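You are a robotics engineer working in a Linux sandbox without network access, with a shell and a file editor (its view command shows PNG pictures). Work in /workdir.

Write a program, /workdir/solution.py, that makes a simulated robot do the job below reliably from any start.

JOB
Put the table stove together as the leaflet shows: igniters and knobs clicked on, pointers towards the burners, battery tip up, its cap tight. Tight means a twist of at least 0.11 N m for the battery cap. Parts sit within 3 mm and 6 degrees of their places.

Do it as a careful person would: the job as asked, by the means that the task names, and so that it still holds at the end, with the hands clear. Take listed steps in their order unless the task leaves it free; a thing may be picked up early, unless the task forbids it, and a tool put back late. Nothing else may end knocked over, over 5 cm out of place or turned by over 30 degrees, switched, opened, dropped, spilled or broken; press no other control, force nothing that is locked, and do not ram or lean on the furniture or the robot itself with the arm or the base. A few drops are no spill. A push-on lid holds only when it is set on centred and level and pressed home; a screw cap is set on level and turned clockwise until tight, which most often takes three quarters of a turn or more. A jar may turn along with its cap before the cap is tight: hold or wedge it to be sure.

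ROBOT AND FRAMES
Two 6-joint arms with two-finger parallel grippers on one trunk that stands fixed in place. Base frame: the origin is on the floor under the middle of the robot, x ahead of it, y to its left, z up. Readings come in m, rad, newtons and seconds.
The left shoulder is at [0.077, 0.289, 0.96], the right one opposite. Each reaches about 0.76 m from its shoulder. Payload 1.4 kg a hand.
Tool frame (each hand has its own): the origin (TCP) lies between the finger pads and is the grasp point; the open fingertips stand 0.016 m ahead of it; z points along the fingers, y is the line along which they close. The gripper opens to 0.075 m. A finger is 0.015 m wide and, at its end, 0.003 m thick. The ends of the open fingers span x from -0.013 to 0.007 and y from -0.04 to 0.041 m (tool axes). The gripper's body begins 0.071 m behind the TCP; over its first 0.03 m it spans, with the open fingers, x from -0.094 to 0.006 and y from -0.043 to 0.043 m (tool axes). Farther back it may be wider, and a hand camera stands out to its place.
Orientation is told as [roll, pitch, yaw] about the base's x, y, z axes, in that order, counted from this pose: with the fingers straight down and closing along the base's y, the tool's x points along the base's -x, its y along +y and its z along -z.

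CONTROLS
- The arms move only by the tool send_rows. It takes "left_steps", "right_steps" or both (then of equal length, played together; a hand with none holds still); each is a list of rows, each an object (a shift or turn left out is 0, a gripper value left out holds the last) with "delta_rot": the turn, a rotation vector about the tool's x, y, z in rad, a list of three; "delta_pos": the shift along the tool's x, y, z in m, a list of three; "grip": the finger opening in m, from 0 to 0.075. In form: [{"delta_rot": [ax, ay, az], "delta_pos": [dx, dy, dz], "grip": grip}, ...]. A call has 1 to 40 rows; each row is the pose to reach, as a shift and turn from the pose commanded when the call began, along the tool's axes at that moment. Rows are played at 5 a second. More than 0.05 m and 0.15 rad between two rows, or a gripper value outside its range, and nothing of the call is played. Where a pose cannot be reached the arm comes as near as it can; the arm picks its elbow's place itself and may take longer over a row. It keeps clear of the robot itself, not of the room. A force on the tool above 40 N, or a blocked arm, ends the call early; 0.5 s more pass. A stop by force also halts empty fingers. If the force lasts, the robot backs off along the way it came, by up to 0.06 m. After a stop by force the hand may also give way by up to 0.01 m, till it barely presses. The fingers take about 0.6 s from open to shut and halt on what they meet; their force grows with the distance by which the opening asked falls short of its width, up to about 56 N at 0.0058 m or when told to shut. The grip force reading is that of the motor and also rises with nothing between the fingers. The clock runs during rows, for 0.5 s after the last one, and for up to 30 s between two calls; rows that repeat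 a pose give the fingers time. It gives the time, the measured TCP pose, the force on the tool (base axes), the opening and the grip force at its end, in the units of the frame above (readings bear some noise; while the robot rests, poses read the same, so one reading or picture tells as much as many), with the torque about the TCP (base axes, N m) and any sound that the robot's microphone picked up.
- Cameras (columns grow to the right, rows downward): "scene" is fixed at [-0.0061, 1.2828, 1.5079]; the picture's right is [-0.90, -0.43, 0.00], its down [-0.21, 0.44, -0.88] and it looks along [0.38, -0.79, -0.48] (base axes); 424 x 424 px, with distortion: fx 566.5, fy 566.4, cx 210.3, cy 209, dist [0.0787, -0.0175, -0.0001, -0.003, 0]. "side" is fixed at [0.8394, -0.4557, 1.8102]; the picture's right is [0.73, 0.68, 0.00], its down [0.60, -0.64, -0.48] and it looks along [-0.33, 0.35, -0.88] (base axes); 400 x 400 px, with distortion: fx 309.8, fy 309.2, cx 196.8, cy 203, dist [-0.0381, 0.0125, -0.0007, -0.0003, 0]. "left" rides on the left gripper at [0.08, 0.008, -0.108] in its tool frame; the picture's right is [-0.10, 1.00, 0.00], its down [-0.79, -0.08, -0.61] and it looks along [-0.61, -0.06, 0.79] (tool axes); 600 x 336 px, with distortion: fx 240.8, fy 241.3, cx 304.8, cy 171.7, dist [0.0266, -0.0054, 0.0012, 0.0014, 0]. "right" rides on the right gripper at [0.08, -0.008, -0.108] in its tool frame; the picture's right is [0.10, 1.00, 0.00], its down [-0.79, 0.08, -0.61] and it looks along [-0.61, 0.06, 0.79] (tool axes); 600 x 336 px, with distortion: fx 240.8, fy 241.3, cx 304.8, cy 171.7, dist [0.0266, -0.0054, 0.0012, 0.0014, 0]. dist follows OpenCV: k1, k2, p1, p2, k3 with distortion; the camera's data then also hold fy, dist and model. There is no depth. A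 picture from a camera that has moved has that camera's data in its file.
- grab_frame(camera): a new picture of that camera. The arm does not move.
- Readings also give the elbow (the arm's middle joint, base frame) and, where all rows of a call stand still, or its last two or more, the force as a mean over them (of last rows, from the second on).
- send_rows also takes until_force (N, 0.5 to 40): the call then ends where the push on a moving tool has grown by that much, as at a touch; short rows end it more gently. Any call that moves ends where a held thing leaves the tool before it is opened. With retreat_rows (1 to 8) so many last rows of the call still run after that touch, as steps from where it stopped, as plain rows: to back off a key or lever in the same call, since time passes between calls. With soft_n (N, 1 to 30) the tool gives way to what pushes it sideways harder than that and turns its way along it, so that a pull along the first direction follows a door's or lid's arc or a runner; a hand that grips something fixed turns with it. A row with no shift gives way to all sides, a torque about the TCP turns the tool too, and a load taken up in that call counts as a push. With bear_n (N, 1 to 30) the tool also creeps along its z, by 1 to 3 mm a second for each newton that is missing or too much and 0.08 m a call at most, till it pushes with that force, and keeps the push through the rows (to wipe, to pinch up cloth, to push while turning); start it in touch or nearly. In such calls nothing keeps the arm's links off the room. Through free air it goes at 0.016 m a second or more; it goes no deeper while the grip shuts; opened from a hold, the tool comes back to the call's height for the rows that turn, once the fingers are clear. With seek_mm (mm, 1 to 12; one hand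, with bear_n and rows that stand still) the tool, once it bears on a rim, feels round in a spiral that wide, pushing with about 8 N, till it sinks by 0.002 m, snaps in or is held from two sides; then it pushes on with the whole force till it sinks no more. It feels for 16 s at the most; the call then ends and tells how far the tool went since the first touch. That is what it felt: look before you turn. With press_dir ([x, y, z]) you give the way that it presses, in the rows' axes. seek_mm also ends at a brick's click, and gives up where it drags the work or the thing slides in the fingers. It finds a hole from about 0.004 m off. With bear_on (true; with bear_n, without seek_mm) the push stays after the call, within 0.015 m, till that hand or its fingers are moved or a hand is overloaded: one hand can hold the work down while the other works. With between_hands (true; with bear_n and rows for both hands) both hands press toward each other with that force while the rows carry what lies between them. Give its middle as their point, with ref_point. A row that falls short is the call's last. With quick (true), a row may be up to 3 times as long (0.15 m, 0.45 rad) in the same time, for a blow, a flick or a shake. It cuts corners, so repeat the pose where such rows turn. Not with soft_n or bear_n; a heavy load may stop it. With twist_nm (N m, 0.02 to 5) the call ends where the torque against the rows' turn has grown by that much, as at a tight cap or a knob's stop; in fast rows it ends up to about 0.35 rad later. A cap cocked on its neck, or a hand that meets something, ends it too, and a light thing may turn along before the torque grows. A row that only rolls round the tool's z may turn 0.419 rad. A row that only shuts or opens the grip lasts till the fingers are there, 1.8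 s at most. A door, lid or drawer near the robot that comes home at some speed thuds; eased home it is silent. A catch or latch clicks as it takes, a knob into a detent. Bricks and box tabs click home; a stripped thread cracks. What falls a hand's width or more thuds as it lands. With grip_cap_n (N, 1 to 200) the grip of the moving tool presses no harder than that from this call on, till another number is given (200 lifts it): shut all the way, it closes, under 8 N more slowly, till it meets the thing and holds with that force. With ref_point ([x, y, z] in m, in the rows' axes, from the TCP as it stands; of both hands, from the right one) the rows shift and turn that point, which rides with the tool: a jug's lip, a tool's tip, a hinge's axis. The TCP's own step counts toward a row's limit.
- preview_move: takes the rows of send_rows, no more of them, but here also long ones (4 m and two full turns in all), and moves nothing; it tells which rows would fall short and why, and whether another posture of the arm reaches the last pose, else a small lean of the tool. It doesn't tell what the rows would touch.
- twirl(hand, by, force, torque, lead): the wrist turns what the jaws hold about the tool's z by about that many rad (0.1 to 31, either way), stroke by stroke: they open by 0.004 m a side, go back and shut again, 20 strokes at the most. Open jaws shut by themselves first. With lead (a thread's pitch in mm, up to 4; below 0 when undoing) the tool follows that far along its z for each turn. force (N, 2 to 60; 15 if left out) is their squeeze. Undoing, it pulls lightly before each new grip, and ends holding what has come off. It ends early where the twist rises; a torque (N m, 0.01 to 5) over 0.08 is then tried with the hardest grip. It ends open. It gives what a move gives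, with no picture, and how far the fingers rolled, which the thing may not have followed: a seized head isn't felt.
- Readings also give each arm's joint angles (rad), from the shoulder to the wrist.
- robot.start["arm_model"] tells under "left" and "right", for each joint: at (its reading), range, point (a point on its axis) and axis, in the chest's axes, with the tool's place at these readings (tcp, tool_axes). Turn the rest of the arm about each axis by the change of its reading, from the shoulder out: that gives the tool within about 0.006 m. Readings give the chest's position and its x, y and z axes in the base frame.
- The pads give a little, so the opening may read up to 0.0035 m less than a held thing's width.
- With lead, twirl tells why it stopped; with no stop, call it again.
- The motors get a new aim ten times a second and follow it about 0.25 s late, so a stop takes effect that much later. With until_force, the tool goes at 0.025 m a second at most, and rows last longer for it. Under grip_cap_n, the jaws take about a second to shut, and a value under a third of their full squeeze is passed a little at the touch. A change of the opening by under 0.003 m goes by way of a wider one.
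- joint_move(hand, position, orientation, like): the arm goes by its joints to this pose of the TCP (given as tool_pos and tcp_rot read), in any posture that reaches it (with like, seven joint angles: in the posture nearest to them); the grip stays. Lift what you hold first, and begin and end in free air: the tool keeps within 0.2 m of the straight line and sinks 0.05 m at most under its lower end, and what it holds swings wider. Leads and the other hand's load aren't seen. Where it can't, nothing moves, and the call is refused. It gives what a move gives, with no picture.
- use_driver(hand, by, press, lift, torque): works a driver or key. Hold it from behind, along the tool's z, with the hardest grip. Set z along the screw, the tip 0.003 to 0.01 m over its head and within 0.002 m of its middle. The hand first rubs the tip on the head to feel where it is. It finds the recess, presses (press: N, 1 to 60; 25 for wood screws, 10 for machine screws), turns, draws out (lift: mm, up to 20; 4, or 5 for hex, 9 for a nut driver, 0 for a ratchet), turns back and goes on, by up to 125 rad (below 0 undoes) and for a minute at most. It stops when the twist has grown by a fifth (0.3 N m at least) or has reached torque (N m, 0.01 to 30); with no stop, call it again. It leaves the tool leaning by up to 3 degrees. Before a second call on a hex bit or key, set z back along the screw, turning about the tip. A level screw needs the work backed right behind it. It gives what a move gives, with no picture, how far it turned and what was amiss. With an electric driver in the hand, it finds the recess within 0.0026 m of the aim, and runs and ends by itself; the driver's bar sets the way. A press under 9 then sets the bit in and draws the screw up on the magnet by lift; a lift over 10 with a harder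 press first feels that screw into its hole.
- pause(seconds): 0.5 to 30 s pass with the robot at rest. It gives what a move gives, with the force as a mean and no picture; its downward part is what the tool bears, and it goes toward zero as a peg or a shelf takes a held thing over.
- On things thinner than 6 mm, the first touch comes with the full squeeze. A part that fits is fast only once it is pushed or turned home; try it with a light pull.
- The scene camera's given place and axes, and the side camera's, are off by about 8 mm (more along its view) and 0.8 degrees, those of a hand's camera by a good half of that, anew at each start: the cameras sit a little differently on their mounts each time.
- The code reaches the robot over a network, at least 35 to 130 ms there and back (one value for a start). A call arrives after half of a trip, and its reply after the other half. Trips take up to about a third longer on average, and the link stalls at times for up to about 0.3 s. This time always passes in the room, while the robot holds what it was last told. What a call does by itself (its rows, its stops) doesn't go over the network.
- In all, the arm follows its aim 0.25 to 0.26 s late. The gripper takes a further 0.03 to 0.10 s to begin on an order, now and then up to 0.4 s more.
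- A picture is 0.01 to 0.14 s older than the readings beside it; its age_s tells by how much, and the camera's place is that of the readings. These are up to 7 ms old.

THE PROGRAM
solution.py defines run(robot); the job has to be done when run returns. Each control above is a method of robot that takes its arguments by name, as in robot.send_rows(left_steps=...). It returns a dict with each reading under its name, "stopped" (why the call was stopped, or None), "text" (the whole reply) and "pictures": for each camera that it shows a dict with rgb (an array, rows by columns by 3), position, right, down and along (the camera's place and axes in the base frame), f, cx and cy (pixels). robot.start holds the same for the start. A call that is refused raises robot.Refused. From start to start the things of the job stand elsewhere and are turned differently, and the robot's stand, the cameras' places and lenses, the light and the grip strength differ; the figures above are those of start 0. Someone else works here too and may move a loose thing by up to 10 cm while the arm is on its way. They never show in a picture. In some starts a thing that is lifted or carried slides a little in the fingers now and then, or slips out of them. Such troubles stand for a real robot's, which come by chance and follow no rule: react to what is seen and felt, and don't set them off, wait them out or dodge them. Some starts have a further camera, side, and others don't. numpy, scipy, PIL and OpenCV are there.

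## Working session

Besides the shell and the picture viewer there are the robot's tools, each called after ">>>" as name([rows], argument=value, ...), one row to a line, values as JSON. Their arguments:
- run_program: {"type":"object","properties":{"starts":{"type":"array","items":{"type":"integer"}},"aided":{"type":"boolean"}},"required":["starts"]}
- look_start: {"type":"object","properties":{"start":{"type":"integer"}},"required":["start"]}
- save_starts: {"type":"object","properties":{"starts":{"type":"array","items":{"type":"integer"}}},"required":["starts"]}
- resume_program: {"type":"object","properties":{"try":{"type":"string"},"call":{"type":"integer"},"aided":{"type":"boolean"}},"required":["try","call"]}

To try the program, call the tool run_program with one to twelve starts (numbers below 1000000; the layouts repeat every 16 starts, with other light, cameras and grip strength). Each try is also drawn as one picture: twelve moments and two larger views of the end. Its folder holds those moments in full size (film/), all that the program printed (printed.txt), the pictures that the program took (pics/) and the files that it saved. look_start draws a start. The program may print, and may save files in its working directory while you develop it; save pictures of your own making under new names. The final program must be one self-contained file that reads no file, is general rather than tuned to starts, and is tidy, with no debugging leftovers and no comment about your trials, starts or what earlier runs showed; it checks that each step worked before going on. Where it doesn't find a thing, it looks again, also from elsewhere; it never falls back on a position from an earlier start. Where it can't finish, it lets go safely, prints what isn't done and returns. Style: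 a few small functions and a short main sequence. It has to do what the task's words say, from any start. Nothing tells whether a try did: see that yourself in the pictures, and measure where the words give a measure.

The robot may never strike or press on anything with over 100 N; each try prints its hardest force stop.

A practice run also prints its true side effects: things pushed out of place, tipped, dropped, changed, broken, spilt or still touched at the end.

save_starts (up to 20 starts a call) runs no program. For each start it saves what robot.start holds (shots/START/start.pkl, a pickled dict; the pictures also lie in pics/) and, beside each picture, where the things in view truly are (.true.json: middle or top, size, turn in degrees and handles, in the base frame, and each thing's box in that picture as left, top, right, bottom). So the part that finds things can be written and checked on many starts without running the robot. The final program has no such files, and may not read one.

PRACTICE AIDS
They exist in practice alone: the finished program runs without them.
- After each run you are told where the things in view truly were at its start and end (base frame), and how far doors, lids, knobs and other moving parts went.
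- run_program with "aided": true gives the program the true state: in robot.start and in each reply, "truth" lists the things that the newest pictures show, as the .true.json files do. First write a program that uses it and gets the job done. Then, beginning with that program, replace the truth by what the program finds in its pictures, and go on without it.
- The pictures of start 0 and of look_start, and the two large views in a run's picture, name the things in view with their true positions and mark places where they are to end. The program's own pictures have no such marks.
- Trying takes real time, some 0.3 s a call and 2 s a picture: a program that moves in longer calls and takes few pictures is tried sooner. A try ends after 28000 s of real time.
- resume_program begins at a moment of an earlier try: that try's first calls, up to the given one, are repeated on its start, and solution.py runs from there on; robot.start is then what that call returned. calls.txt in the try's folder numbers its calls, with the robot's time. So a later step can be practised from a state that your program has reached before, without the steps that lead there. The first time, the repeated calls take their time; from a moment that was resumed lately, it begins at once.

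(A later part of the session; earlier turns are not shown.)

```bash
cd /workdir; cat src/30_vision.py src/35_finding.py
```

```text
# ---------------------------------------------------------------- fitting shapes to pictures

def camera_pose(picture):
    axes = np.array([picture["right"], picture["down"], picture["along"]]).T
    return pose(picture["position"], Rotation.from_matrix(axes).as_matrix())


def gradients(image, blur=0.8):
    x = np.arange(-3, 4)
    bell = np.exp(-0.5 * (x / blur) ** 2)
    slope, bell = x * bell / (x * x * bell).sum(), bell / bell.sum()
    return cv2.sepFilter2D(image, cv2.CV_32F, slope, bell), cv2.sepFilter2D(image, cv2.CV_32F, bell, slope)


def edge_field(gx, gy, soft=4.0):
    """The edges' directions as cosine and sine of twice their angle, near unit length for a clear edge."""
    power = (gx * gx + gy * gy).sum(-1) + soft ** 2
    return (gx * gx - gy * gy).sum(-1) / power, 2 * (gx * gy).sum(-1) / power


class View:
    """A picture, the pose of its camera, the colour of grey in it, and the pixels that the hand leaves free."""

    def __init__(self, picture, camera, grey=None):
        self.lens, self.rgb, self.camera, self.grey = picture, picture["rgb"], camera, grey
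        self.gx, self.gy = gradients(self.rgb)
        self.free = np.zeros(self.rgb.shape[:2], np.uint8)
        self.free[4:-3, 3:-3] = 1
        self.fields = self.colours = None

    @property
    def eye(self):
        return self.camera[:3, 3]

    def pixel(self, points):
        lens, local = self.lens, (points - self.eye) @ self.camera[:3, :3]
        depth = np.maximum(local[..., 2], 0.005)
        x, y = local[..., 0] / depth, local[..., 1] / depth
        k1, k2, p1, p2 = lens["dist"][:4]
        r2 = np.minimum(x * x + y * y, 3)
        bulge = 1 + k1 * r2 + k2 * r2 * r2
        return np.stack([lens["f"] * (x * bulge + 2 * p1 * x * y + p2 * (r2 + 2 * x * x)) + lens["cx"],
                         lens["fy"] * (y * bulge + p1 * (r2 + 2 * y * y) + 2 * p2 * x * y) + lens["cy"]], -1)

    def at(self, image, pixels):
        u, v = (pixels[..., 0] + 0.5).astype(int), (pixels[..., 1] + 0.5).astype(int)
        return image[np.clip(v, 0, image.shape[0] - 1), np.clip(u, 0, image.shape[1] - 1)]

    def shows(self, points):
        return (self.at(self.free, self.pixel(points)) > 0) & ((points - self.eye) @ self.camera[:3, 2] > 0.02)

    def edges_near(self, pixels, normals, dark, reach):
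        """Offsets and weights of the three clearest edges along each normal."""
        offsets = np.arange(-reach, reach + 0.01, 0.5)
        grid = (pixels[:, None] + offsets[:, None] * normals[:, None]).astype(np.float32)
        gx, gy = (cv2.remap(g, grid, None, cv2.INTER_CUBIC, borderMode=cv2.BORDER_REPLICATE) for g in (self.gx, self.gy))
        nx, ny = normals.T[..., None, None].astype(np.float32)
        across, along = gx * nx + gy * ny, norm(gy * nx - gx * ny)
        across = np.where(dark[:, None], across.sum(-1) / 3 ** 0.5, norm(across))
        before, here, after = across[:, :-2], across[:, 1:-1], across[:, 2:]
        peaks = np.where((here >= before) & (here > after), np.maximum(here - 1.3 * along[:, 1:-1], 0), 0)
        places = offsets[1:-1] + 0.25 * (before - after) / np.minimum(before - 2 * here + after, -1e-6)
        best = np.argsort(-peaks, 1)[:, :3]
        peaks = np.take_along_axis(peaks, best, 1)
        return np.take_along_axis(places, best, 1), peaks ** 2 / (peaks ** 2 + 9) * np.sqrt(peaks / (peaks[:, :1] + 1e-6))

    def rough_match(self, pixels, normals, dark):
        """How well each set of pixels lies on edges that run across the normals."""
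        if self.fields is None:
            gx, gy = self.gx.sum(-1), self.gy.sum(-1)
            length = np.sqrt(gx * gx + gy * gy + 20 ** 2)
            fields = np.dstack([*edge_field(self.gx, self.gy), gx / length, gy / length])
            self.fields = cv2.GaussianBlur(fields * self.free[..., None], (0, 0), 1.2)
        nx, ny = normals.T
        wanted = np.c_[~dark * (nx * nx - ny * ny), ~dark * 2 * nx * ny, dark * nx, dark * ny]
        return np.einsum("snk,nk->s", self.at(self.fields, pixels), wanted.astype(np.float32))


def edges_in(view, things, others=(), motion=np.eye(4)):
    """The edge points of the things that the view shows, once they have moved by `motion`."""
    placed = [(thing.shape, motion @ thing.pose) for thing in things]
    found = []
    for shape, T in placed:
        points, steps, outward = shape.edges(carry(inverse(T), view.eye))
        found.append(np.c_[carry(T, points), steps @ T[:3, :3].T, outward @ T[:3, :3].T, np.full(len(points), shape.dark)])
    found = np.vstack(found)
    found = found[view.shows(found[:, :3])]
    for shape, T in placed + [(thing.shape, thing.pose) for thing in others]:
        back = inverse(T)
        found = found[~shape.hides(carry(back, found[:, :3]), carry(back, view.eye))]
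    back = inverse(motion)
    return SimpleNamespace(points=carry(back, found[:, :3]), steps=found[:, 3:6] @ back[:3, :3].T,
                           outward=found[:, 6:9] @ back[:3, :3].T, dark=found[:, 9] > 0)


def projected(view, edges, step, pivot):
    """Pixels, normals and lengths of the edge points after the step, and how a further step moves the pixels."""
    motion = nudged(np.eye(4), step, pivot)
    points = carry(motion, edges.points)
    shifts = np.stack([0 * points, 0.01 * edges.steps @ motion[:3, :3].T, 1e-5 * edges.outward @ motion[:3, :3].T,
                       *(1e-5 * axis + 0 * points for axis in np.eye(3))])
    pixels = view.pixel(points + shifts)
    along, outward, by_shift = pixels[1] - pixels[0], pixels[2] - pixels[0], (pixels[3:] - pixels[0]).transpose(1, 2, 0) / 1e-5
    normals = unit(along[:, ::-1] * [-1, 1])
    normals *= np.where((normals * outward).sum(1) < 0, -1, 1)[:, None]
    by_turn = np.cross((points - pivot - step[:3])[:, None], by_shift)
    return pixels[0], normals, 100 * norm(along), np.concatenate([by_shift, by_turn], -1)


def refine(view, edges, pivot, cov, step, scales):
    """Draws the edge points to the picture's edges; cov holds the step near zero.

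    Blur lets outlines look a little fatter or thinner, so a seventh unknown moves all of them outwards.
    """
    prior, step = np.linalg.inv(block_diag(cov + 1e-12 * np.eye(6), 0.35 ** 2)), np.r_[step, 0]
    for scale in scales:
        pixels, normals, lengths, moves = projected(view, edges, step[:6], pivot)
        slopes = np.c_[np.einsum("nk,nki->ni", normals, moves), np.ones(len(pixels))]
        offsets, weights = view.edges_near(pixels + step[6] * normals, normals, edges.dark, max(2.5 * scale, 2.5))
        trust, change = np.minimum(lengths / 3, 1)[:, None] / max(scale, 2) ** 2, np.zeros(7)
        for _ in range(4):
            pull = weights * np.exp(-0.5 * ((offsets - (slopes @ change)[:, None]) / scale) ** 2)
            pull *= trust / (pull.sum(1, keepdims=True) + 0.15)
            information = (slopes.T * pull.sum(1)) @ slopes + prior
            change = np.linalg.solve(information, slopes.T @ (pull * offsets).sum(1) - prior @ step)
        step = step + change
    met = (weights * np.exp(-0.5 * ((offsets - (slopes @ change)[:, None]) / 0.7) ** 2)).max(1)
    return SimpleNamespace(step=step[:6], cov=np.linalg.inv(information)[:6, :6], support=met @ lengths / lengths.sum(),
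                           length=lengths.sum(), surprise=np.sqrt(step @ prior @ step))


def rough_steps(view, edges, pivot, start, cov, count):
    """The most promising among many steps drawn from cov round the start."""
    some = slice(None, None, 1 + len(edges.points) // 150)
    pixels, normals, _, moves = (a[some] for a in projected(view, edges, start, pivot))
    steps = np.random.default_rng(0).multivariate_normal(np.zeros(6), cov, 300 * count, method="eigh")
    shifts = (steps @ moves.reshape(-1, 6).T).astype(np.float32).reshape(len(steps), -1, 2)
    scores = view.rough_match(pixels.astype(np.float32) + shifts, normals, edges.dark[some])
    return start + steps[np.argsort(-scores)[:count]]


def fit(view, things, pivot, cov, others=(), tries=4, start=np.zeros(6), search=None):
    """The step about the pivot that lays the things on the picture's edges, and the share of them that is met."""
    nothing = SimpleNamespace(step=np.zeros(6), cov=cov, support=0.0, length=0.0, surprise=0.0)
    edges = edges_in(view, things, others, nudged(np.eye(4), start, pivot))
    if len(edges.points) < 12:
        return nothing
    starts = [start, *(rough_steps(view, edges, pivot, start, cov if search is None else search, tries) if tries else ())]
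    best = max((refine(view, edges, pivot, cov, step, (2.5, 1.5, 1.0)) for step in starts),
               key=lambda found: found.support - 0.004 * found.surprise ** 2)
    edges = edges_in(view, things, others, nudged(np.eye(4), best.step, pivot))
    return refine(view, edges, pivot, cov, best.step, (1.5, 1.0, 0.7, 0.5)) if len(edges.points) >= 12 else nothing


class Plane:
    """A view laid flat on a level plane over the table."""
    CELL = 2 * MM
    X, Y = np.arange(0.12, 0.86, CELL), np.arange(-0.78, 0.78, CELL)

    def __init__(self, view, height):
        rows, columns = abs(self.X - view.eye[0]) < 0.42, abs(self.Y - view.eye[1]) < 0.42
        x, y, self.cells = self.X[rows], self.Y[columns], np.ix_(rows, columns)
        self.points = np.dstack([*np.meshgrid(x, y, indexing="ij"), np.full((len(x), len(y)), height)]).astype(np.float32)
        self.pixels = view.pixel(self.points).astype(np.float32)
        self.free = view.shows(self.points).astype(np.float32)
        self.rgb = self.laid(view.rgb)
        self.field = [f * self.free for f in edge_field(*gradients(self.rgb))]

    def laid(self, image):
        return cv2.remap(image, self.pixels, None, cv2.INTER_LINEAR, borderMode=cv2.BORDER_REPLICATE)

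    def grid(self, radius):
        reach = int(radius / self.CELL) + 3
        return np.mgrid[-reach:reach + 1, -reach:reach + 1].astype(np.float32) * self.CELL

    def circles(self, radius):
        """For each place, how much of a circle round it runs along edges."""
        down, across = self.grid(radius)
        ring = np.exp(-0.5 * ((np.hypot(down, across) - radius) / (1.5 * MM)) ** 2)
        twice = 2 * np.arctan2(down, across)
        votes = sum(cv2.filter2D(f, -1, ring * g(twice)) for f, g in zip(self.field, (np.cos, np.sin)))
        return votes / ring.sum()

    def mean(self, image, inner, outer):
        """For each place, the image's mean over a ring round it."""
        radius = np.hypot(*self.grid(outer))
        ring = ((radius >= inner) & (radius <= outer)).astype(np.float32)
        return cv2.filter2D(image * self.free, -1, ring / ring.sum())

    def peaks(self, score, count, apart):
        size = int(apart / self.CELL) | 1
        rows, columns = np.nonzero(score >= cv2.dilate(score, np.ones((size, size))).clip(1e-3))
        best = np.argsort(-score[rows, columns])[:count]
        return [(score[i, j], self.points[i, j].astype(float)) for i, j in zip(rows[best], columns[best])]


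# ---------------------------------------------------------------- finding parts

def ramp(x, zero, one):
    return np.clip((x - zero) / (one - zero), 0, 1)


def mat_colour(view, stove):
    """The colour of the grey mat, as the plate's cream shows it."""
    points = carry(stove.pose, lattice((-100, 100, 12), (-180, 180, 20), (0, 0, 1)))
    return np.percentile(view.at(view.rgb, view.pixel(points[view.shows(points)])), 65, axis=0) / [1.62, 1.56, 1.41]


def colours_of(view):
    """How much each pixel is of each colour."""
    if view.colours is None:
        r, g, b = np.moveaxis(view.rgb / view.grey.astype(np.float32), -1, 0)
        light = (r + g + b) / 3
        red, yellow = (r - g) / (light + 0.05), (g - b) / (light + 0.05)
        plain = ramp(np.hypot(red, yellow), 0.26, 0.14)
        spot = view.rgb[..., 2] / (cv2.medianBlur(view.rgb[..., 2].copy(), 55) + np.float32(1))
        view.colours = {
            "dark": ramp(light, 0.75, 0.45) * ramp(np.hypot(red, yellow), 0.45, 0.25),
            "grey": ramp(light, 0.35, 0.55) * plain,
            "white": ramp(spot, 1.08, 1.3) * ramp(b, 0.75, 1.05) * plain,
            "wood": ramp(red + yellow, 0.15, 0.3),
            "red": ramp(red, 0.3, 0.55) * ramp(yellow, 0.28, 0.15),
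            "orange": ramp(red, 0.45, 0.65) * ramp(yellow, 0.15, 0.28),
            "brass": ramp(yellow, 0.33, 0.48) * ramp(red, 0.6, 0.45) * ramp(red, -0.05, 0.05),
            "green": ramp(yellow - red, 0.1, 0.3) * ramp(red, 0.08, -0.04)}
    return view.colours


class Part:
    """A loose part, its pose, and the doubt about that as the covariance of a step about its middle."""

    def __init__(self, kind, T, cov):
        self.kind, self.shape, self.pose, self.cov = kind, kind.shape, T, cov

    @property
    def middle(self):
        return carry(self.pose, UP * self.shape.top / 2)

    @property
    def lying(self):
        return tilt_of(self.pose) > 50 * DEG

    def shown(self, view, others):
        """The share of the part that the view shows."""
        points = carry(self.pose, self.shape.points[::5])
        return visible(view, points, others).mean()

    def painted(self, view, T, others):
        """How well the colours agree with the part at this pose."""
        shares, ring = [], turns(UP, np.arange(24) * np.pi / 12)[:, :3, 0]
        for colour, inner, outer, z in self.kind.paint:
            if colour == "white" and self.lying:
                inner, outer, z = 6, 6, 11
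            points = carry(T, (ring * np.resize(np.linspace(inner, outer, 5), 24)[:, None] + UP * z) * MM)
            points = points[visible(view, points, [SimpleNamespace(shape=self.shape, pose=T), *others])]
            if len(points):
                shares.append(view.at(colours_of(view)[colour], view.pixel(points)).mean())
        return np.mean(shares) if shares else 0.0

    def match(self, view, others, slack, tries=2):
        """Fits the part to a view whose own place is in doubt by `slack`; the score tells how well that went."""
        found = fit(view, [self], self.middle, self.cov + slack, others, tries)
        found.score = found.support * ramp(self.painted(view, nudged(self.pose, found.step, self.middle), others), 0.05, 0.6)
        return found

    def take_in(self, found, slack):
        prior = self.cov + slack
        gain = self.cov @ np.linalg.inv(prior)
        self.pose = nudged(self.pose, gain @ found.step, self.middle)
        self.cov = self.cov - gain @ (prior - found.cov) @ gain.T


def visible(view, points, things):
    shown = view.shows(points)
    for thing in things:
        back = inverse(thing.pose)
        shown &= ~thing.shape.hides(carry(back, points), carry(back, view.eye))
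    return shown


def stove_guesses(view):
    """Poses of the stove that put its two burner seats on circles in the picture."""
    plane = Plane(view, PLATE_Z + SEAT_TOP * MM)
    large, small = (plane.peaks(plane.circles(r * MM), 6, 0.04) for r in STOVE.discs[[0, 4], 1] / MM)
    pairs = sorted(((s + t, a, b) for s, a in large for t, b in small if abs(norm(a - b) - 2 * SIDE_Y * MM) < 0.025),
                   key=lambda pair: -pair[0])
    return [pose((a + b) / 2, UP * np.arctan2(b[0] - a[0], a[1] - b[1])) @ pose(np.array([-SEAT_X, 0, -SEAT_TOP]) * MM)
            for _, a, b in pairs[:3]]


def stove_sighting(view, others=()):
    """The stove's pose as it appears in the view, or None."""
    for guess in stove_guesses(view):
        found = fit(view, [SimpleNamespace(shape=STOVE, pose=guess)], guess[:3, 3], spread([5, 5, 8], [2.5, 2.5, 1.5]), others, 10)
        if found.support > 0.55:
            return nudged(guess, found.step, guess[:3, 3])
    return None


def mat_under(stove, views):
    """The mat: from the stove outwards, it ends where the table's wood begins."""
    wood, seen = np.zeros((2, len(Plane.X), len(Plane.Y)))
    for view in views:
        plane = Plane(view, MAT_Z)
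        free, outline = np.float32(view.free), view.pixel(carry(stove.pose, lattice((-115, 130, 6), (-195, 195, 9), (-55, 0, 2))))
        cv2.fillConvexPoly(free, cv2.convexHull(outline.astype(np.int32)), 0)
        wood[plane.cells] += plane.laid(colours_of(view)["wood"] * free) * plane.free
        seen[plane.cells] += plane.laid(free) * plane.free

    def ends(places, share, middle):
        return places[(share > 0.4) & (places < middle)].max(initial=places[0]), places[(share > 0.4) & (places > middle)].min(initial=places[-1])

    x, y = stove.pose[:2, 3]
    rows, columns = abs(Plane.X - x) < 0.11, abs(Plane.Y - y) < 0.4
    near, far = ends(Plane.X, wood[:, columns].sum(1) / (seen[:, columns].sum(1) + 1), x)
    right, left = ends(Plane.Y, wood[rows].sum(0) / (seen[rows].sum(0) + 1), y)
    return SimpleNamespace(shape=Shape(bars=[np.array([(near, right, TABLE_Z), (far, left, MAT_Z)]) / MM]), pose=np.eye(4))


def likely_places(view, kinds, level):
    """For each kind, where the view looks like such a part standing at about that level, and how much."""
    plane, places = Plane(view, level + 0.012), {}
    for kind in kinds:
        colour, inner, outer, z = kind.paint[0]
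        inner, outer, around = (0, 5, 15) if kind.slender else (inner, outer, outer + 5)
        share = plane.laid(colours_of(view)[colour])
        score = plane.mean(share, inner * MM, outer * MM)
        if colour != "grey":
            score -= plane.mean(share, around * MM, (around + 5) * MM) * (2 if kind.slender else 1)
        if not kind.slender:
            score *= ramp(plane.circles(kind.shape.discs[0, 1]), -0.05, 0.6)
        height = level + z * MM
        places[kind] = [(value, view.eye + (place - view.eye) * (height - view.eye[2]) / (place[2] - view.eye[2]))
                        for value, place in plane.peaks(score, 5 * len(kind.seats), 0.02) if value > 0.1]
    return places


def guesses_at(place, kind, view):
    """The ways in which a part of this kind may stand, lean over the mat's edge or lie, with its paint at the place."""
    ray, z = (place - view.eye) / (place - view.eye)[2], kind.paint[0][3] * MM
    leans = [(0, 0)] + [(0.3, way) for way in np.arange(4) * np.pi / 2 if kind.folds != 4]
    if kind.slender:
        leans = [(0, 0)] + [(np.pi / 2, way) for way in np.arange(12) * np.pi / 6]
    for (lean, way), yaw in itertools.product(leans, (0, 30, 60) if kind.folds == 4 else (0,)):
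        turn, lying = pose(turn=UP * way) @ pose(turn=LEFT * lean) @ pose(turn=UP * (yaw * DEG - way)), lean > 1
        cov = spread([2.5, 2.5, 1], [8, 8, 12 if lying else 1] if lean else [3, 3, 10 if kind.folds == 4 else 1])
        cov[:3, :3] += np.outer(ray, ray) * (5 * MM) ** 2
        cov[:3, :3] += np.outer(turn[:3, 2], turn[:3, 2]) * (lying * 5 * MM) ** 2
        paint_at = place + ray * (kind.shape.radius - z if lying else 0)
        yield Part(kind, pose(paint_at) @ turn @ pose(-UP * (0.42 * kind.shape.top if lying else z)), cov)


def best_pose(guesses, views, others, slack):
    """The guess that the views, in their order, bear out best, improved by them."""
    for part in guesses:
        part.scores = []
    for view, kept in zip(views, (3, 2, 2, 1, 1)):
        for part in guesses:
            found = part.match(view, others, slack, 1 if len(guesses) > 5 else 2)
            part.scores.append(found.score - 0.004 * found.surprise ** 2)
            if found.score > 0.25:
                part.take_in(found, slack)
            part.score = sum(part.scores) / (len(part.scores) + 0.3) - 0.04 * (tilt_of(part.pose) > 8 * DEG)
        guesses = sorted(guesses, key=lambda part: -part.score)[:kept]
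    return guesses[0]


def overlap(part, place, radius=0):
    return norm(part.middle - place) < max(part.shape.radius, radius, 0.012)


def candidates(kind, views, places, things, slack):
    """Parts of this kind at the places on which the views agree most."""
    def open_to(view, place):
        return norm(view.eye - place) < 0.52 and visible(view, place[None], things)[0]

    votes = [(value, place, view) for view, found in zip(views, places) for value, place in found[kind]
             if open_to(view, place) and not any(overlap(thing, place) for thing in things if isinstance(thing, Part))]
    ranked, parts, taken = [], [], []
    for value, place, view in votes:
        showing = [other for other in views if open_to(other, place)]
        agreeing = sum(max([v for v, p, by in votes if by is other and norm(p - place) < 0.018], default=0) for other in showing)
        ranked.append((agreeing / (len(showing) + 1) + 0.3 * value - 0.3 * norm(view.eye - place), place, view, showing))
    for _, place, view, showing in sorted(ranked, key=lambda entry: -entry[0]):
        if len(taken) < 3 * len(kind.seats) and all(norm(place - other) > max(kind.shape.radius, 0.018) for other in taken):
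            taken.append(place)
            guesses = list(guesses_at(place, kind, view))
            showing = [other for other in showing if other is not view and guesses[0].shown(other, things) > 0.6]
            parts.append(best_pose(guesses, [view, *sorted(showing, key=lambda other: norm(other.eye - place))], things, slack))
    return parts


def find_parts(kinds, views, things, slack=spread(2, 0.5), level=MAT_Z - 0.003):
    """The most convincing parts that fit side by side; `kinds` names each kind as often as it is wanted."""
    places, chosen = [likely_places(view, set(kinds), level) for view in views], []
    for group in ([kind for kind in kinds if kind is not IGNITER], [kind for kind in kinds if kind is IGNITER]):
        parts = [part for kind in dict.fromkeys(group) for part in candidates(kind, views, places, things + chosen, slack)]
        for part in sorted(parts, key=lambda part: -part.score):
            if (part.score > 0.25 and sum(other.kind is part.kind for other in chosen) < kinds.count(part.kind)
                    and not any(overlap(other, part.middle, part.shape.radius) for other in chosen)):
                chosen.append(part)
    return chosen
```

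```bash
cd /workdir; cat src/40_hand.py src/50_arm.py src/60_scene.py
```

```text
# ---------------------------------------------------------------- the hand

OPEN = 0.075
# Cuts through a finger, in mm: z, x of its front and of its back, its thickness in front, its set-back behind.
FINGER = np.array([(15.3, 6.1, -4.9, 2.9, 0), (8, 5.7, -11.8, 4.45, 0), (0, 5.3, -19, 6.2, 0.1),
                   (-8, 4.9, -27, 7.85, 0.8), (-18, 4.3, -36.5, 12.3, 1.5), (-30, 3.7, -48, 18.05, 1.5),
                   (-42, 3, -59.5, 23.8, 1.5), (-49, 2.6, -66, 26.55, 1.5)]) * MM


def finger_corners(gap):
    """By finger and cut, the corners front outside, back inside, front inside and back outside."""
    z, front, back, thick, set_back = FINGER.T
    corners = np.stack([np.c_[front, thick, z], np.c_[back, set_back, z],
                        np.c_[front, 0 * z, z], np.c_[back, set_back + 3 * MM, z]], 1) + gap / 2 * LEFT
    return np.stack([corners, corners * [1, -1, 1]])


def lattice(*spans):
    return np.stack(np.meshgrid(*(np.linspace(*span) for span in spans)), -1).reshape(-1, 3) * MM


def hand_points(gap):
    """Points all over the hand in the tool frame, and the room that each of them wants."""
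    corners = finger_corners(gap)
    corners = np.concatenate([corners, (corners[:, 1:] + corners[:, :-1]) / 2], 1)
    fingers = np.concatenate([corners, (corners[:, :, :2] + corners[:, :, 1::-1]) / 2], 2).reshape(-1, 3)
    body = lattice((-94, 6, 6), (-48, 48, 5), (-105, -68, 2))
    camera = lattice((64, 96, 3), (-22, 22, 4), (-124, -94, 2))
    wrist = lattice((-75, -10, 2), (-35, 35, 2), (-200, -140, 2))
    points = np.vstack([fingers, body, camera, wrist])
    return points, np.clip(0.07 * (0.012 - points[:, 2]), 0, 0.005)


class FingerOutline:
    """The outline of the open fingers as their camera sees it."""
    dark = True

    def __init__(self, gap):
        rows = []
        for finger, side in zip(finger_corners(gap), (1, -1)):
            for line, outward in ((finger[:, 0], side * LEFT), (finger[:5, 1], -side * LEFT)):
                rows += [(a + (b - a) * t, (b - a) / 6, outward) for a, b in zip(line, line[1:]) for t in np.arange(0.5, 6) / 6]
        self.rows = np.swapaxes(rows, 0, 1)

    def edges(self, eye):
        return self.rows

    def hides(self, points, eye):
        return np.zeros(len(points), bool)


def mask_hand(view, tool, gap):
    corners, half = finger_corners(gap), max(gap / 2 + 0.027, 0.056) / MM
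    pieces = [finger[i:i + 2].reshape(-1, 3) for finger in corners for i in range(len(FINGER) - 1)]
    hand = np.zeros_like(view.free)
    for piece in [*pieces, lattice((-3, 4, 2), (-half, half, 2), (-85, -48.5, 2))]:
        cv2.fillConvexPoly(hand, cv2.convexHull(np.round(view.pixel(carry(tool, piece))).astype(np.int32)), 1)
    view.free[cv2.dilate(hand, cv2.getStructuringElement(cv2.MORPH_ELLIPSE, (7, 7))) > 0] = 0


def true_mount(picture, mount, gap):
    """The camera's pose in the tool frame as the fingers' outline tells it, and how well that outline was met."""
    fingers = SimpleNamespace(shape=FingerOutline(gap), pose=np.eye(4))
    found = fit(View(picture, mount), [fingers], mount[:3, 3], spread(5, 0.4), tries=12)
    return inverse(nudged(np.eye(4), found.step, mount[:3, 3])) @ mount, found.support


# ---------------------------------------------------------------- the arms

class Trouble(Exception):
    """A step did not work out."""


class Chain:
    """An arm's kinematics: a turret, three parallel joints and a two-joint wrist."""
    USED = [0, 1, 3, 4, 5, 6]

    def __init__(self, start, side):
        model, chest = start["arm_model"][side], pose(start["chest position"], np.array(start["chest axes"]).T)
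        self.limits, self.zero = np.array(model["range"])[self.USED], np.array(model["at"])[self.USED]
        self.points = carry(chest, model["point"])[self.USED]
        self.axes = unit(np.array(model["axis"])[self.USED] @ chest[:3, :3].T)
        self.tip = chest @ pose(model["tcp"], Rotation.from_matrix(np.array(model["tool_axes"]).T).as_matrix())
        straight = np.array([0, 0, 0, 0, np.pi / 2, 0])
        self.tip, self.points, self.axes = self.frames(straight)
        self.zero, self.foot = straight, self.points[0]
        point, axis = self.points[5], self.axes[5]
        self.wrist = point + axis * ((self.points[4] - point) @ axis)
        self.links = np.diff(self.flat(np.vstack([self.points[1:4], self.wrist])))
        self.limits[2, 0] = 0.2 - np.angle(self.links[1] / self.links[0])

    @staticmethod
    def flat(v):
        return v[..., 2] + 1j * v[..., 0]

    def frames(self, q):
        """The tool's pose, and a point and the direction of each joint's axis."""
        T, points, axes = np.eye(4), [], []
        for point, axis, angle in zip(self.points, self.axes, q - self.zero):
            points.append(carry(T, point))
            axes.append(T[:3, :3] @ axis)
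            T = T @ pose(point, axis * angle) @ pose(-point)
        return T @ self.tip, np.array(points), np.array(axes)

    def tool(self, q):
        return self.frames(q)[0]

    def joints(self, tools):
        """The joint angles for a stack of tool poses, elbow up."""
        flat, (upper, fore, last), moved = self.flat, self.links, tools @ inverse(self.tip)
        wrist = (moved[:, :3] @ np.r_[self.wrist, 1]) - self.foot
        heading = np.arctan2(wrist[:, 1], wrist[:, 0])
        turned = (turns(UP, -heading) @ moved)[:, :3, :3]
        roll_axis = turned @ self.axes[5]
        swing = np.arcsin(np.clip(roll_axis @ np.cross(self.axes[4], self.axes[5]), -1, 1))
        pitch = np.angle(flat(roll_axis) / flat(self.axes[5]) * -1j) + np.pi / 2
        span = wrist[:, 2] + 1j * norm(wrist[:, :2]) - flat(self.points[1] - self.foot) - last * np.exp(1j * pitch)
        bend = np.arccos(np.clip((abs(span) ** 2 - abs(upper) ** 2 - abs(fore) ** 2) / (2 * abs(upper * fore)), -1, 1))
        elbow = bend - np.angle(fore / upper)
        shoulder = np.angle(span / (upper + fore * np.exp(1j * elbow)))
        rest = (turns(self.axes[4], -swing) @ turns(LEFT, -pitch))[:, :3, :3] @ turned
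        return np.c_[heading * self.axes[0, 2], shoulder, elbow, pitch - shoulder - elbow,
                     swing + np.pi / 2, rotvec(rest) @ self.axes[5]]

    def sag(self, q):
        """How far the joints give under the arm's weight without their readings showing it."""
        tool, points, axes = self.frames(q)
        masses = np.array([(points[1] + points[2]) / 2, (points[2] + points[3]) / 2, *points[4:], carry(tool, [-0.03, 0, -0.1])])
        weights = np.triu(np.ones((6, 5)), -1) * [9.8, 8.8, 3.9, 3.4, 6.9]
        torques = np.einsum("jm,jmi,ji->j", weights, np.cross(UP, masses - points[:, None]), axes)
        return torques * [0, 1.45, -0.5, 10.8, 12.2, 0] * 0.001

    def room(self, q):
        """How far the joint nearest to a limit is from it."""
        return np.minimum(q - self.limits[:, 0], self.limits[:, 1] - q).min(-1)


class Arm:
    """One arm. Its joints stick, and trail their aim by `droop` plus or minus FRICTION.

    `error` separates its readings from its true pose: joint offsets, a step at the foot, a step at the hand,
    and joint offsets that pass as the arm moves. Pictures of the stove keep it up to date.
    """
    PASSING = np.diag([1.2, 1.2, 1.2, 2, 2, 2]) ** 2 * 1e-6
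    UNKNOWN = block_diag(np.eye(6) * 0.03 ** 2, spread([20, 20, 1.5], [0.5, 0.5, 3]), spread(1.4, 0.4), PASSING)
    BACKLASH, SLACK, FRICTION, BACK_OFF = 0.001 * np.array([
        [3.6, 1.5, 0.7, 0.6, 2.5, 1.5], [3, 17, 12, 10, 6, 7], [10, 25, 17, 16, 16, 16], [8, -20, -20, 40, 20, 20]])

    def __init__(self, robot, side):
        self.robot, self.side, self.chain = robot, side, Chain(robot.start, side)
        self.error, self.cov, self.sure = np.zeros(24), self.UNKNOWN.copy(), False
        self.droop, self.grey, self.aim, self.sounds = np.zeros(6), None, None, ""
        self.take_in(robot.start)
        self.looked_from = self.q
        self.mount = inverse(self.reading) @ camera_pose(robot.start["pictures"][side])

    def take_in(self, reply):
        """Takes in the readings; with no aim known, the arm is taken to aim at the pose that it has."""
        turn = Rotation.from_euler("xyz", reply[self.side + "_tcp_rot"]).as_matrix()
        self.reading = pose(reply[self.side + "_tool_pos"], turn) @ FINGERS_DOWN
        self.aim = self.reading if self.aim is None else self.aim
        read, aimed = self.chain.joints(np.array([self.reading, self.aim]))
        self.q = read + self.chain.sag(read) - self.BACKLASH * np.tanh((aimed - read) / self.SLACK)
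        self.gap, self.sounds = reply[self.side + "_finger_gap"], self.sounds + str(reply.get("heard", ""))

    def corrections(self):
        joints, foot, hand, passing = self.error.reshape(4, 6)
        return joints + passing, nudged(np.eye(4), foot, self.chain.foot), pose(*hand.reshape(2, 3))

    def tool_at(self, q):
        joints, foot, wrist = self.corrections()
        return foot @ self.chain.tool(q + joints) @ wrist

    def joints_for(self, tools):
        joints, foot, wrist = self.corrections()
        q = self.chain.joints((inverse(foot) @ tools @ inverse(wrist)).reshape(-1, 4, 4)) - joints
        return q.reshape(*tools.shape[:-2], 6)

    @property
    def tool(self):
        return self.tool_at(self.q)

    def jacobian(self, pivot):
        joints, foot, _ = self.corrections()
        _, points, axes = self.chain.frames(self.q + joints)
        axes = axes @ foot[:3, :3].T
        return np.c_[np.cross(axes, pivot - carry(foot, points)), axes].T

    def sensitivity(self, pivot):
        """The hand's step about the pivot for a change of each entry of `error`."""
        tool, by_joints = self.tool, self.jacobian(pivot)
        return np.hstack([by_joints, lever(pivot - self.chain.foot), lever(pivot - tool[:3, 3]) @ both_axes(tool), by_joints])

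    def doubt(self, pivot):
        H = self.sensitivity(pivot)
        return H @ self.cov @ H.T

    def correct(self, found, pivot):
        """Takes in that something fixed appeared moved by found.step."""
        seen_from, prior = inverse(nudged(np.eye(4), found.step, pivot)) @ self.tool, self.doubt(pivot)
        gain = self.cov @ self.sensitivity(pivot).T @ np.linalg.inv(prior)
        for _ in range(3):
            self.error += gain @ step_between(self.tool, seen_from, pivot)
        self.cov -= gain @ (prior - found.cov) @ gain.T
        self.cov = (self.cov + self.cov.T) / 2

    def send(self, aims, grip=None, **options):
        """Plays the aims, with further rows where two of them lie too far apart; tells why it was stopped, if it was."""
        poses = [self.aim]
        for aim in aims:
            last = poses[-1]
            step = step_between(last, aim, last[:3, 3])
            count = int(max(norm(step[:3]) / 0.048, norm(step[3:]) / 0.146)) + 1
            poses += [nudged(last, step * (k + 1) / count, last[:3, 3]) for k in range(count)]
        for first in range(1, len(poses), 40):
            shifts = inverse(self.aim) @ poses[first:first + 40]
            rows = [{"delta_pos": T[:3, 3].tolist(), "delta_rot": rotvec(T).tolist(),
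                     **({} if grip is None else {"grip": float(np.clip(grip, 0, OPEN))})} for T in shifts]
            reply = self.robot.send_rows(**{self.side + "_steps": rows}, **options)
            stopped = reply["stopped"] or next((reply[key] for key in reply if "out of reach" in key), None)
            self.aim = None if stopped or "bear_n" in options else self.aim @ shifts[-1]
            aim_lost = self.aim is None
            self.take_in(reply)
            if aim_lost:
                self.ease()
            if stopped:
                return stopped

    def ease(self):
        """Sets the aim anew, at rest where the arm is: rows count from it, and a stop or a push leaves it unknown."""
        aim = self.aim_for(self.q)
        turn = Rotation.from_matrix((aim @ FINGERS_DOWN)[:3, :3]).as_euler("xyz")
        with contextlib.suppress(self.robot.Refused):
            reply = self.robot.joint_move(hand=self.side, position=aim[:3, 3].tolist(), orientation=turn.tolist(),
                                          like=np.insert(self.q, 2, 0).tolist())
            self.aim = aim
            self.take_in(reply)

    def aim_for(self, q, motion=np.zeros(6)):
        """The aim that brings the joints to q at the end of this motion."""
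        q = q - self.chain.sag(q) + self.droop + self.FRICTION * np.clip(motion / 0.002, -1, 1)
        return self.chain.tool(np.clip(q, self.chain.limits[:, 0], self.chain.limits[:, 1]))

    def aims_along(self, path, stride):
        aims = []
        for last, q in itertools.pairwise(path):
            step = step_between(self.chain.tool(last), self.chain.tool(q), self.chain.tool(last)[:3, 3])
            count = int(max(norm(step[:3]) / stride, norm(step[3:]) / 0.135, abs(q - last).max() / 0.2)) + 1
            aims += [self.aim_for(last + (q - last) * (k + 1) / count, q - last) for k in range(count)]
        return aims

    def follow(self, path, grip=None, stride=0.04, **options):
        """Moves through the joint angles of the path."""
        aims = self.aims_along([self.q, *path], stride)
        return self.send(aims + aims[-1:], grip, **options)

    def approach(self, goal, grip=None):
        """Comes down to the tool pose slowly and always from the same side, so that the joints trail alike each time."""
        q = self.joints_for(goal)
        aims = self.aims_along([self.q, q + self.BACK_OFF], 0.008) + self.aims_along([q + self.BACK_OFF, q], 0.002)
        stopped = self.send(aims + aims[-1:] * 2, grip)
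        if stopped:
            raise Trouble("the arm was stopped: " + stopped)

    def settle(self, goal, within, grip=None):
        """Approaches the tool pose until the arm gets that near to it, learning from each miss."""
        for _ in range(4):
            self.approach(goal, grip)
            missed = self.joints_for(goal) - self.q
            self.droop = np.clip(self.droop + 0.7 * np.clip(missed, -0.035, 0.035), -0.07, 0.07)
            if norm((self.tool - goal)[:3, 3] * [1, 1, 0.5]) < within * 1.2:
                return

    def rise(self, by, stride=0.008):
        return self.follow([raised(self, self.q, self.tool[2, 3] + by)], stride=stride)

    def grip(self, opening):
        self.send([self.aim], opening)

    def downwards(self):
        return (-UP @ self.aim[:3, :3]).tolist()

    def look(self):
        kept = 0.85 * np.exp(-2 * norm(self.q - self.looked_from))
        fade = np.r_[np.ones(18), np.full(6, kept)]
        self.error, self.cov, self.looked_from = self.error * fade, self.cov * np.outer(fade, fade), self.q
        self.cov[18:, 18:] += (1 - kept ** 2) * self.PASSING
        return self.robot.grab_frame(camera=self.side)["pictures"][self.side]

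    def view(self, picture):
        view = View(picture, self.tool @ self.mount, self.grey)
        mask_hand(view, self.tool, self.gap)
        return view


# ---------------------------------------------------------------- moving about the table

STAND = SimpleNamespace(shape=Shape(bars=[((-200, -450, 700), (183, 450, 878))]), pose=np.eye(4))


def tool_facing(heading, pitch):
    """Tool poses at the origin whose fingers lean by the pitch from straight down towards the heading."""
    heading, pitch = (a.ravel() for a in np.meshgrid(heading, pitch))
    return turns(UP, heading) @ turns(LEFT, -pitch) @ FINGERS_DOWN


def lifted(tools, by):
    return pose(UP * by) @ tools


def clearance(tools, gap, things, load=None):
    """For each tool pose, how far the hand and its load keep from the table and the things, up to 30 mm."""
    points, room = hand_points(gap)
    if load is not None:
        carried = carry(load.in_hand, load.shape.points[::3])
        points, room = np.vstack([points, carried]), np.r_[room, np.zeros(len(carried))]
    points = carry(tools.reshape(-1, 4, 4), points)
    low = points[..., 2] < PLATE_Z + 0.1
    spots = points[low]
    gaps = np.minimum(spots[:, 2] - TABLE_Z, 0.035)
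    for thing in things:
        local = carry(inverse(thing.pose), spots)
        near = (local[:, 0] ** 2 + local[:, 1] ** 2 < (thing.shape.radius + 0.03) ** 2) & (local[:, 2] < thing.shape.top + 0.03)
        gaps[near] = np.minimum(gaps[near], thing.shape.distance(local[near]))
    everywhere = np.full(low.shape, 0.035)
    everywhere[low] = gaps
    return (everywhere - room).min(-1).clip(None, 0.03).reshape(tools.shape[:-2])


def raised(arm, q, height):
    """Joint angles that hold the tool at the height or above, as nearly over its place at q as the arm can."""
    tool = arm.tool_at(q)
    inward = unit((arm.chain.foot - tool[:3, 3]) * [1, 1, 0])
    options = [nudged(lifted(tool, max(height - tool[2, 3], 0)), np.r_[inward * pull, np.cross(UP, inward) * -lean], tool[:3, 3])
               for lean in (0, 0.15, 0.3, 0.5) for pull in (0, 0.01, -0.01, 0.02, -0.02, 0.04, -0.04, 0.06, 0.09)]
    joints = arm.joints_for(np.array(options))
    return next((q for q in joints if arm.chain.room(q) > 0.02), q)


def route(arm, goal, things, load=None, margin=0.02):
    """The lowest path to the goal's joint angles that keeps clear of everything."""
    def slack(path):
        legs = [np.linspace(a, b, int(norm(b - a) / 0.04) + 2) for a, b in zip([arm.q, *path], path)]
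        tools = np.array([arm.tool_at(q) for q in np.vstack(legs)])
        gaps = clearance(tools, arm.gap, things, load)
        ends = [gaps[i] - 0.001 + 0.25 * norm(tools[:, :3, 3] - tools[i, :3, 3]) for i in (0, -1)]
        return (gaps - np.minimum(np.minimum(*ends), margin)).min()

    ends, tried = np.array([arm.tool[:3, 3], arm.tool_at(goal)[:3, 3]]), []
    level = max(ends[:, 2].max(), PLATE_Z + 0.04 if norm(ends[0] - ends[1]) > 0.12 else 0)
    for lift in (None, 0, 0.02, 0.04, 0.07, 0.1, 0.14, 0.18)[int(ends[:, 2].min() < level - 0.04):]:
        path = [goal] if lift is None else [raised(arm, arm.q, level + lift), raised(arm, goal, level + lift), goal]
        tried.append((slack(path), path))
        if tried[-1][0] >= 0:
            break
    return max(tried, key=lambda entry: entry[0])[1]


def vantage(arm, target, distance, things, heading, pitch):
    """Joint angles from which the camera shows the target in the free part of its picture.

    The heading, counted from the arm's own, and the pitch are wishes, in degrees.
    """
    headings, pitches = np.arange(-90, 91, 15), np.arange(-25, 46, 5)
    away = target - arm.chain.foot
    tools = tool_facing(np.arctan2(away[1], away[0]) + headings * DEG, pitches * DEG)
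    tools[:, :3, 3] = target - tools[:, :3, :3] @ (arm.mount[:3, 3] + distance * np.array([-0.36, 0, 0.93]))
    joints = arm.joints_for(tools)
    cost = (abs(pitches - pitch)[:, None] + 0.25 * abs(headings - heading)).ravel().astype(float)
    usable = arm.chain.room(joints) > 0.08
    for thing in things:
        back = inverse(thing.pose)
        cost += 40 * thing.shape.hides(carry(back @ tools, [arm.mount[:3, 3]])[:, 0], carry(back, target))
    usable[usable] = clearance(tools[usable], arm.gap, things) > 0.02
    return joints[np.argmin(np.where(usable, cost, np.inf))] if usable.any() else None
```

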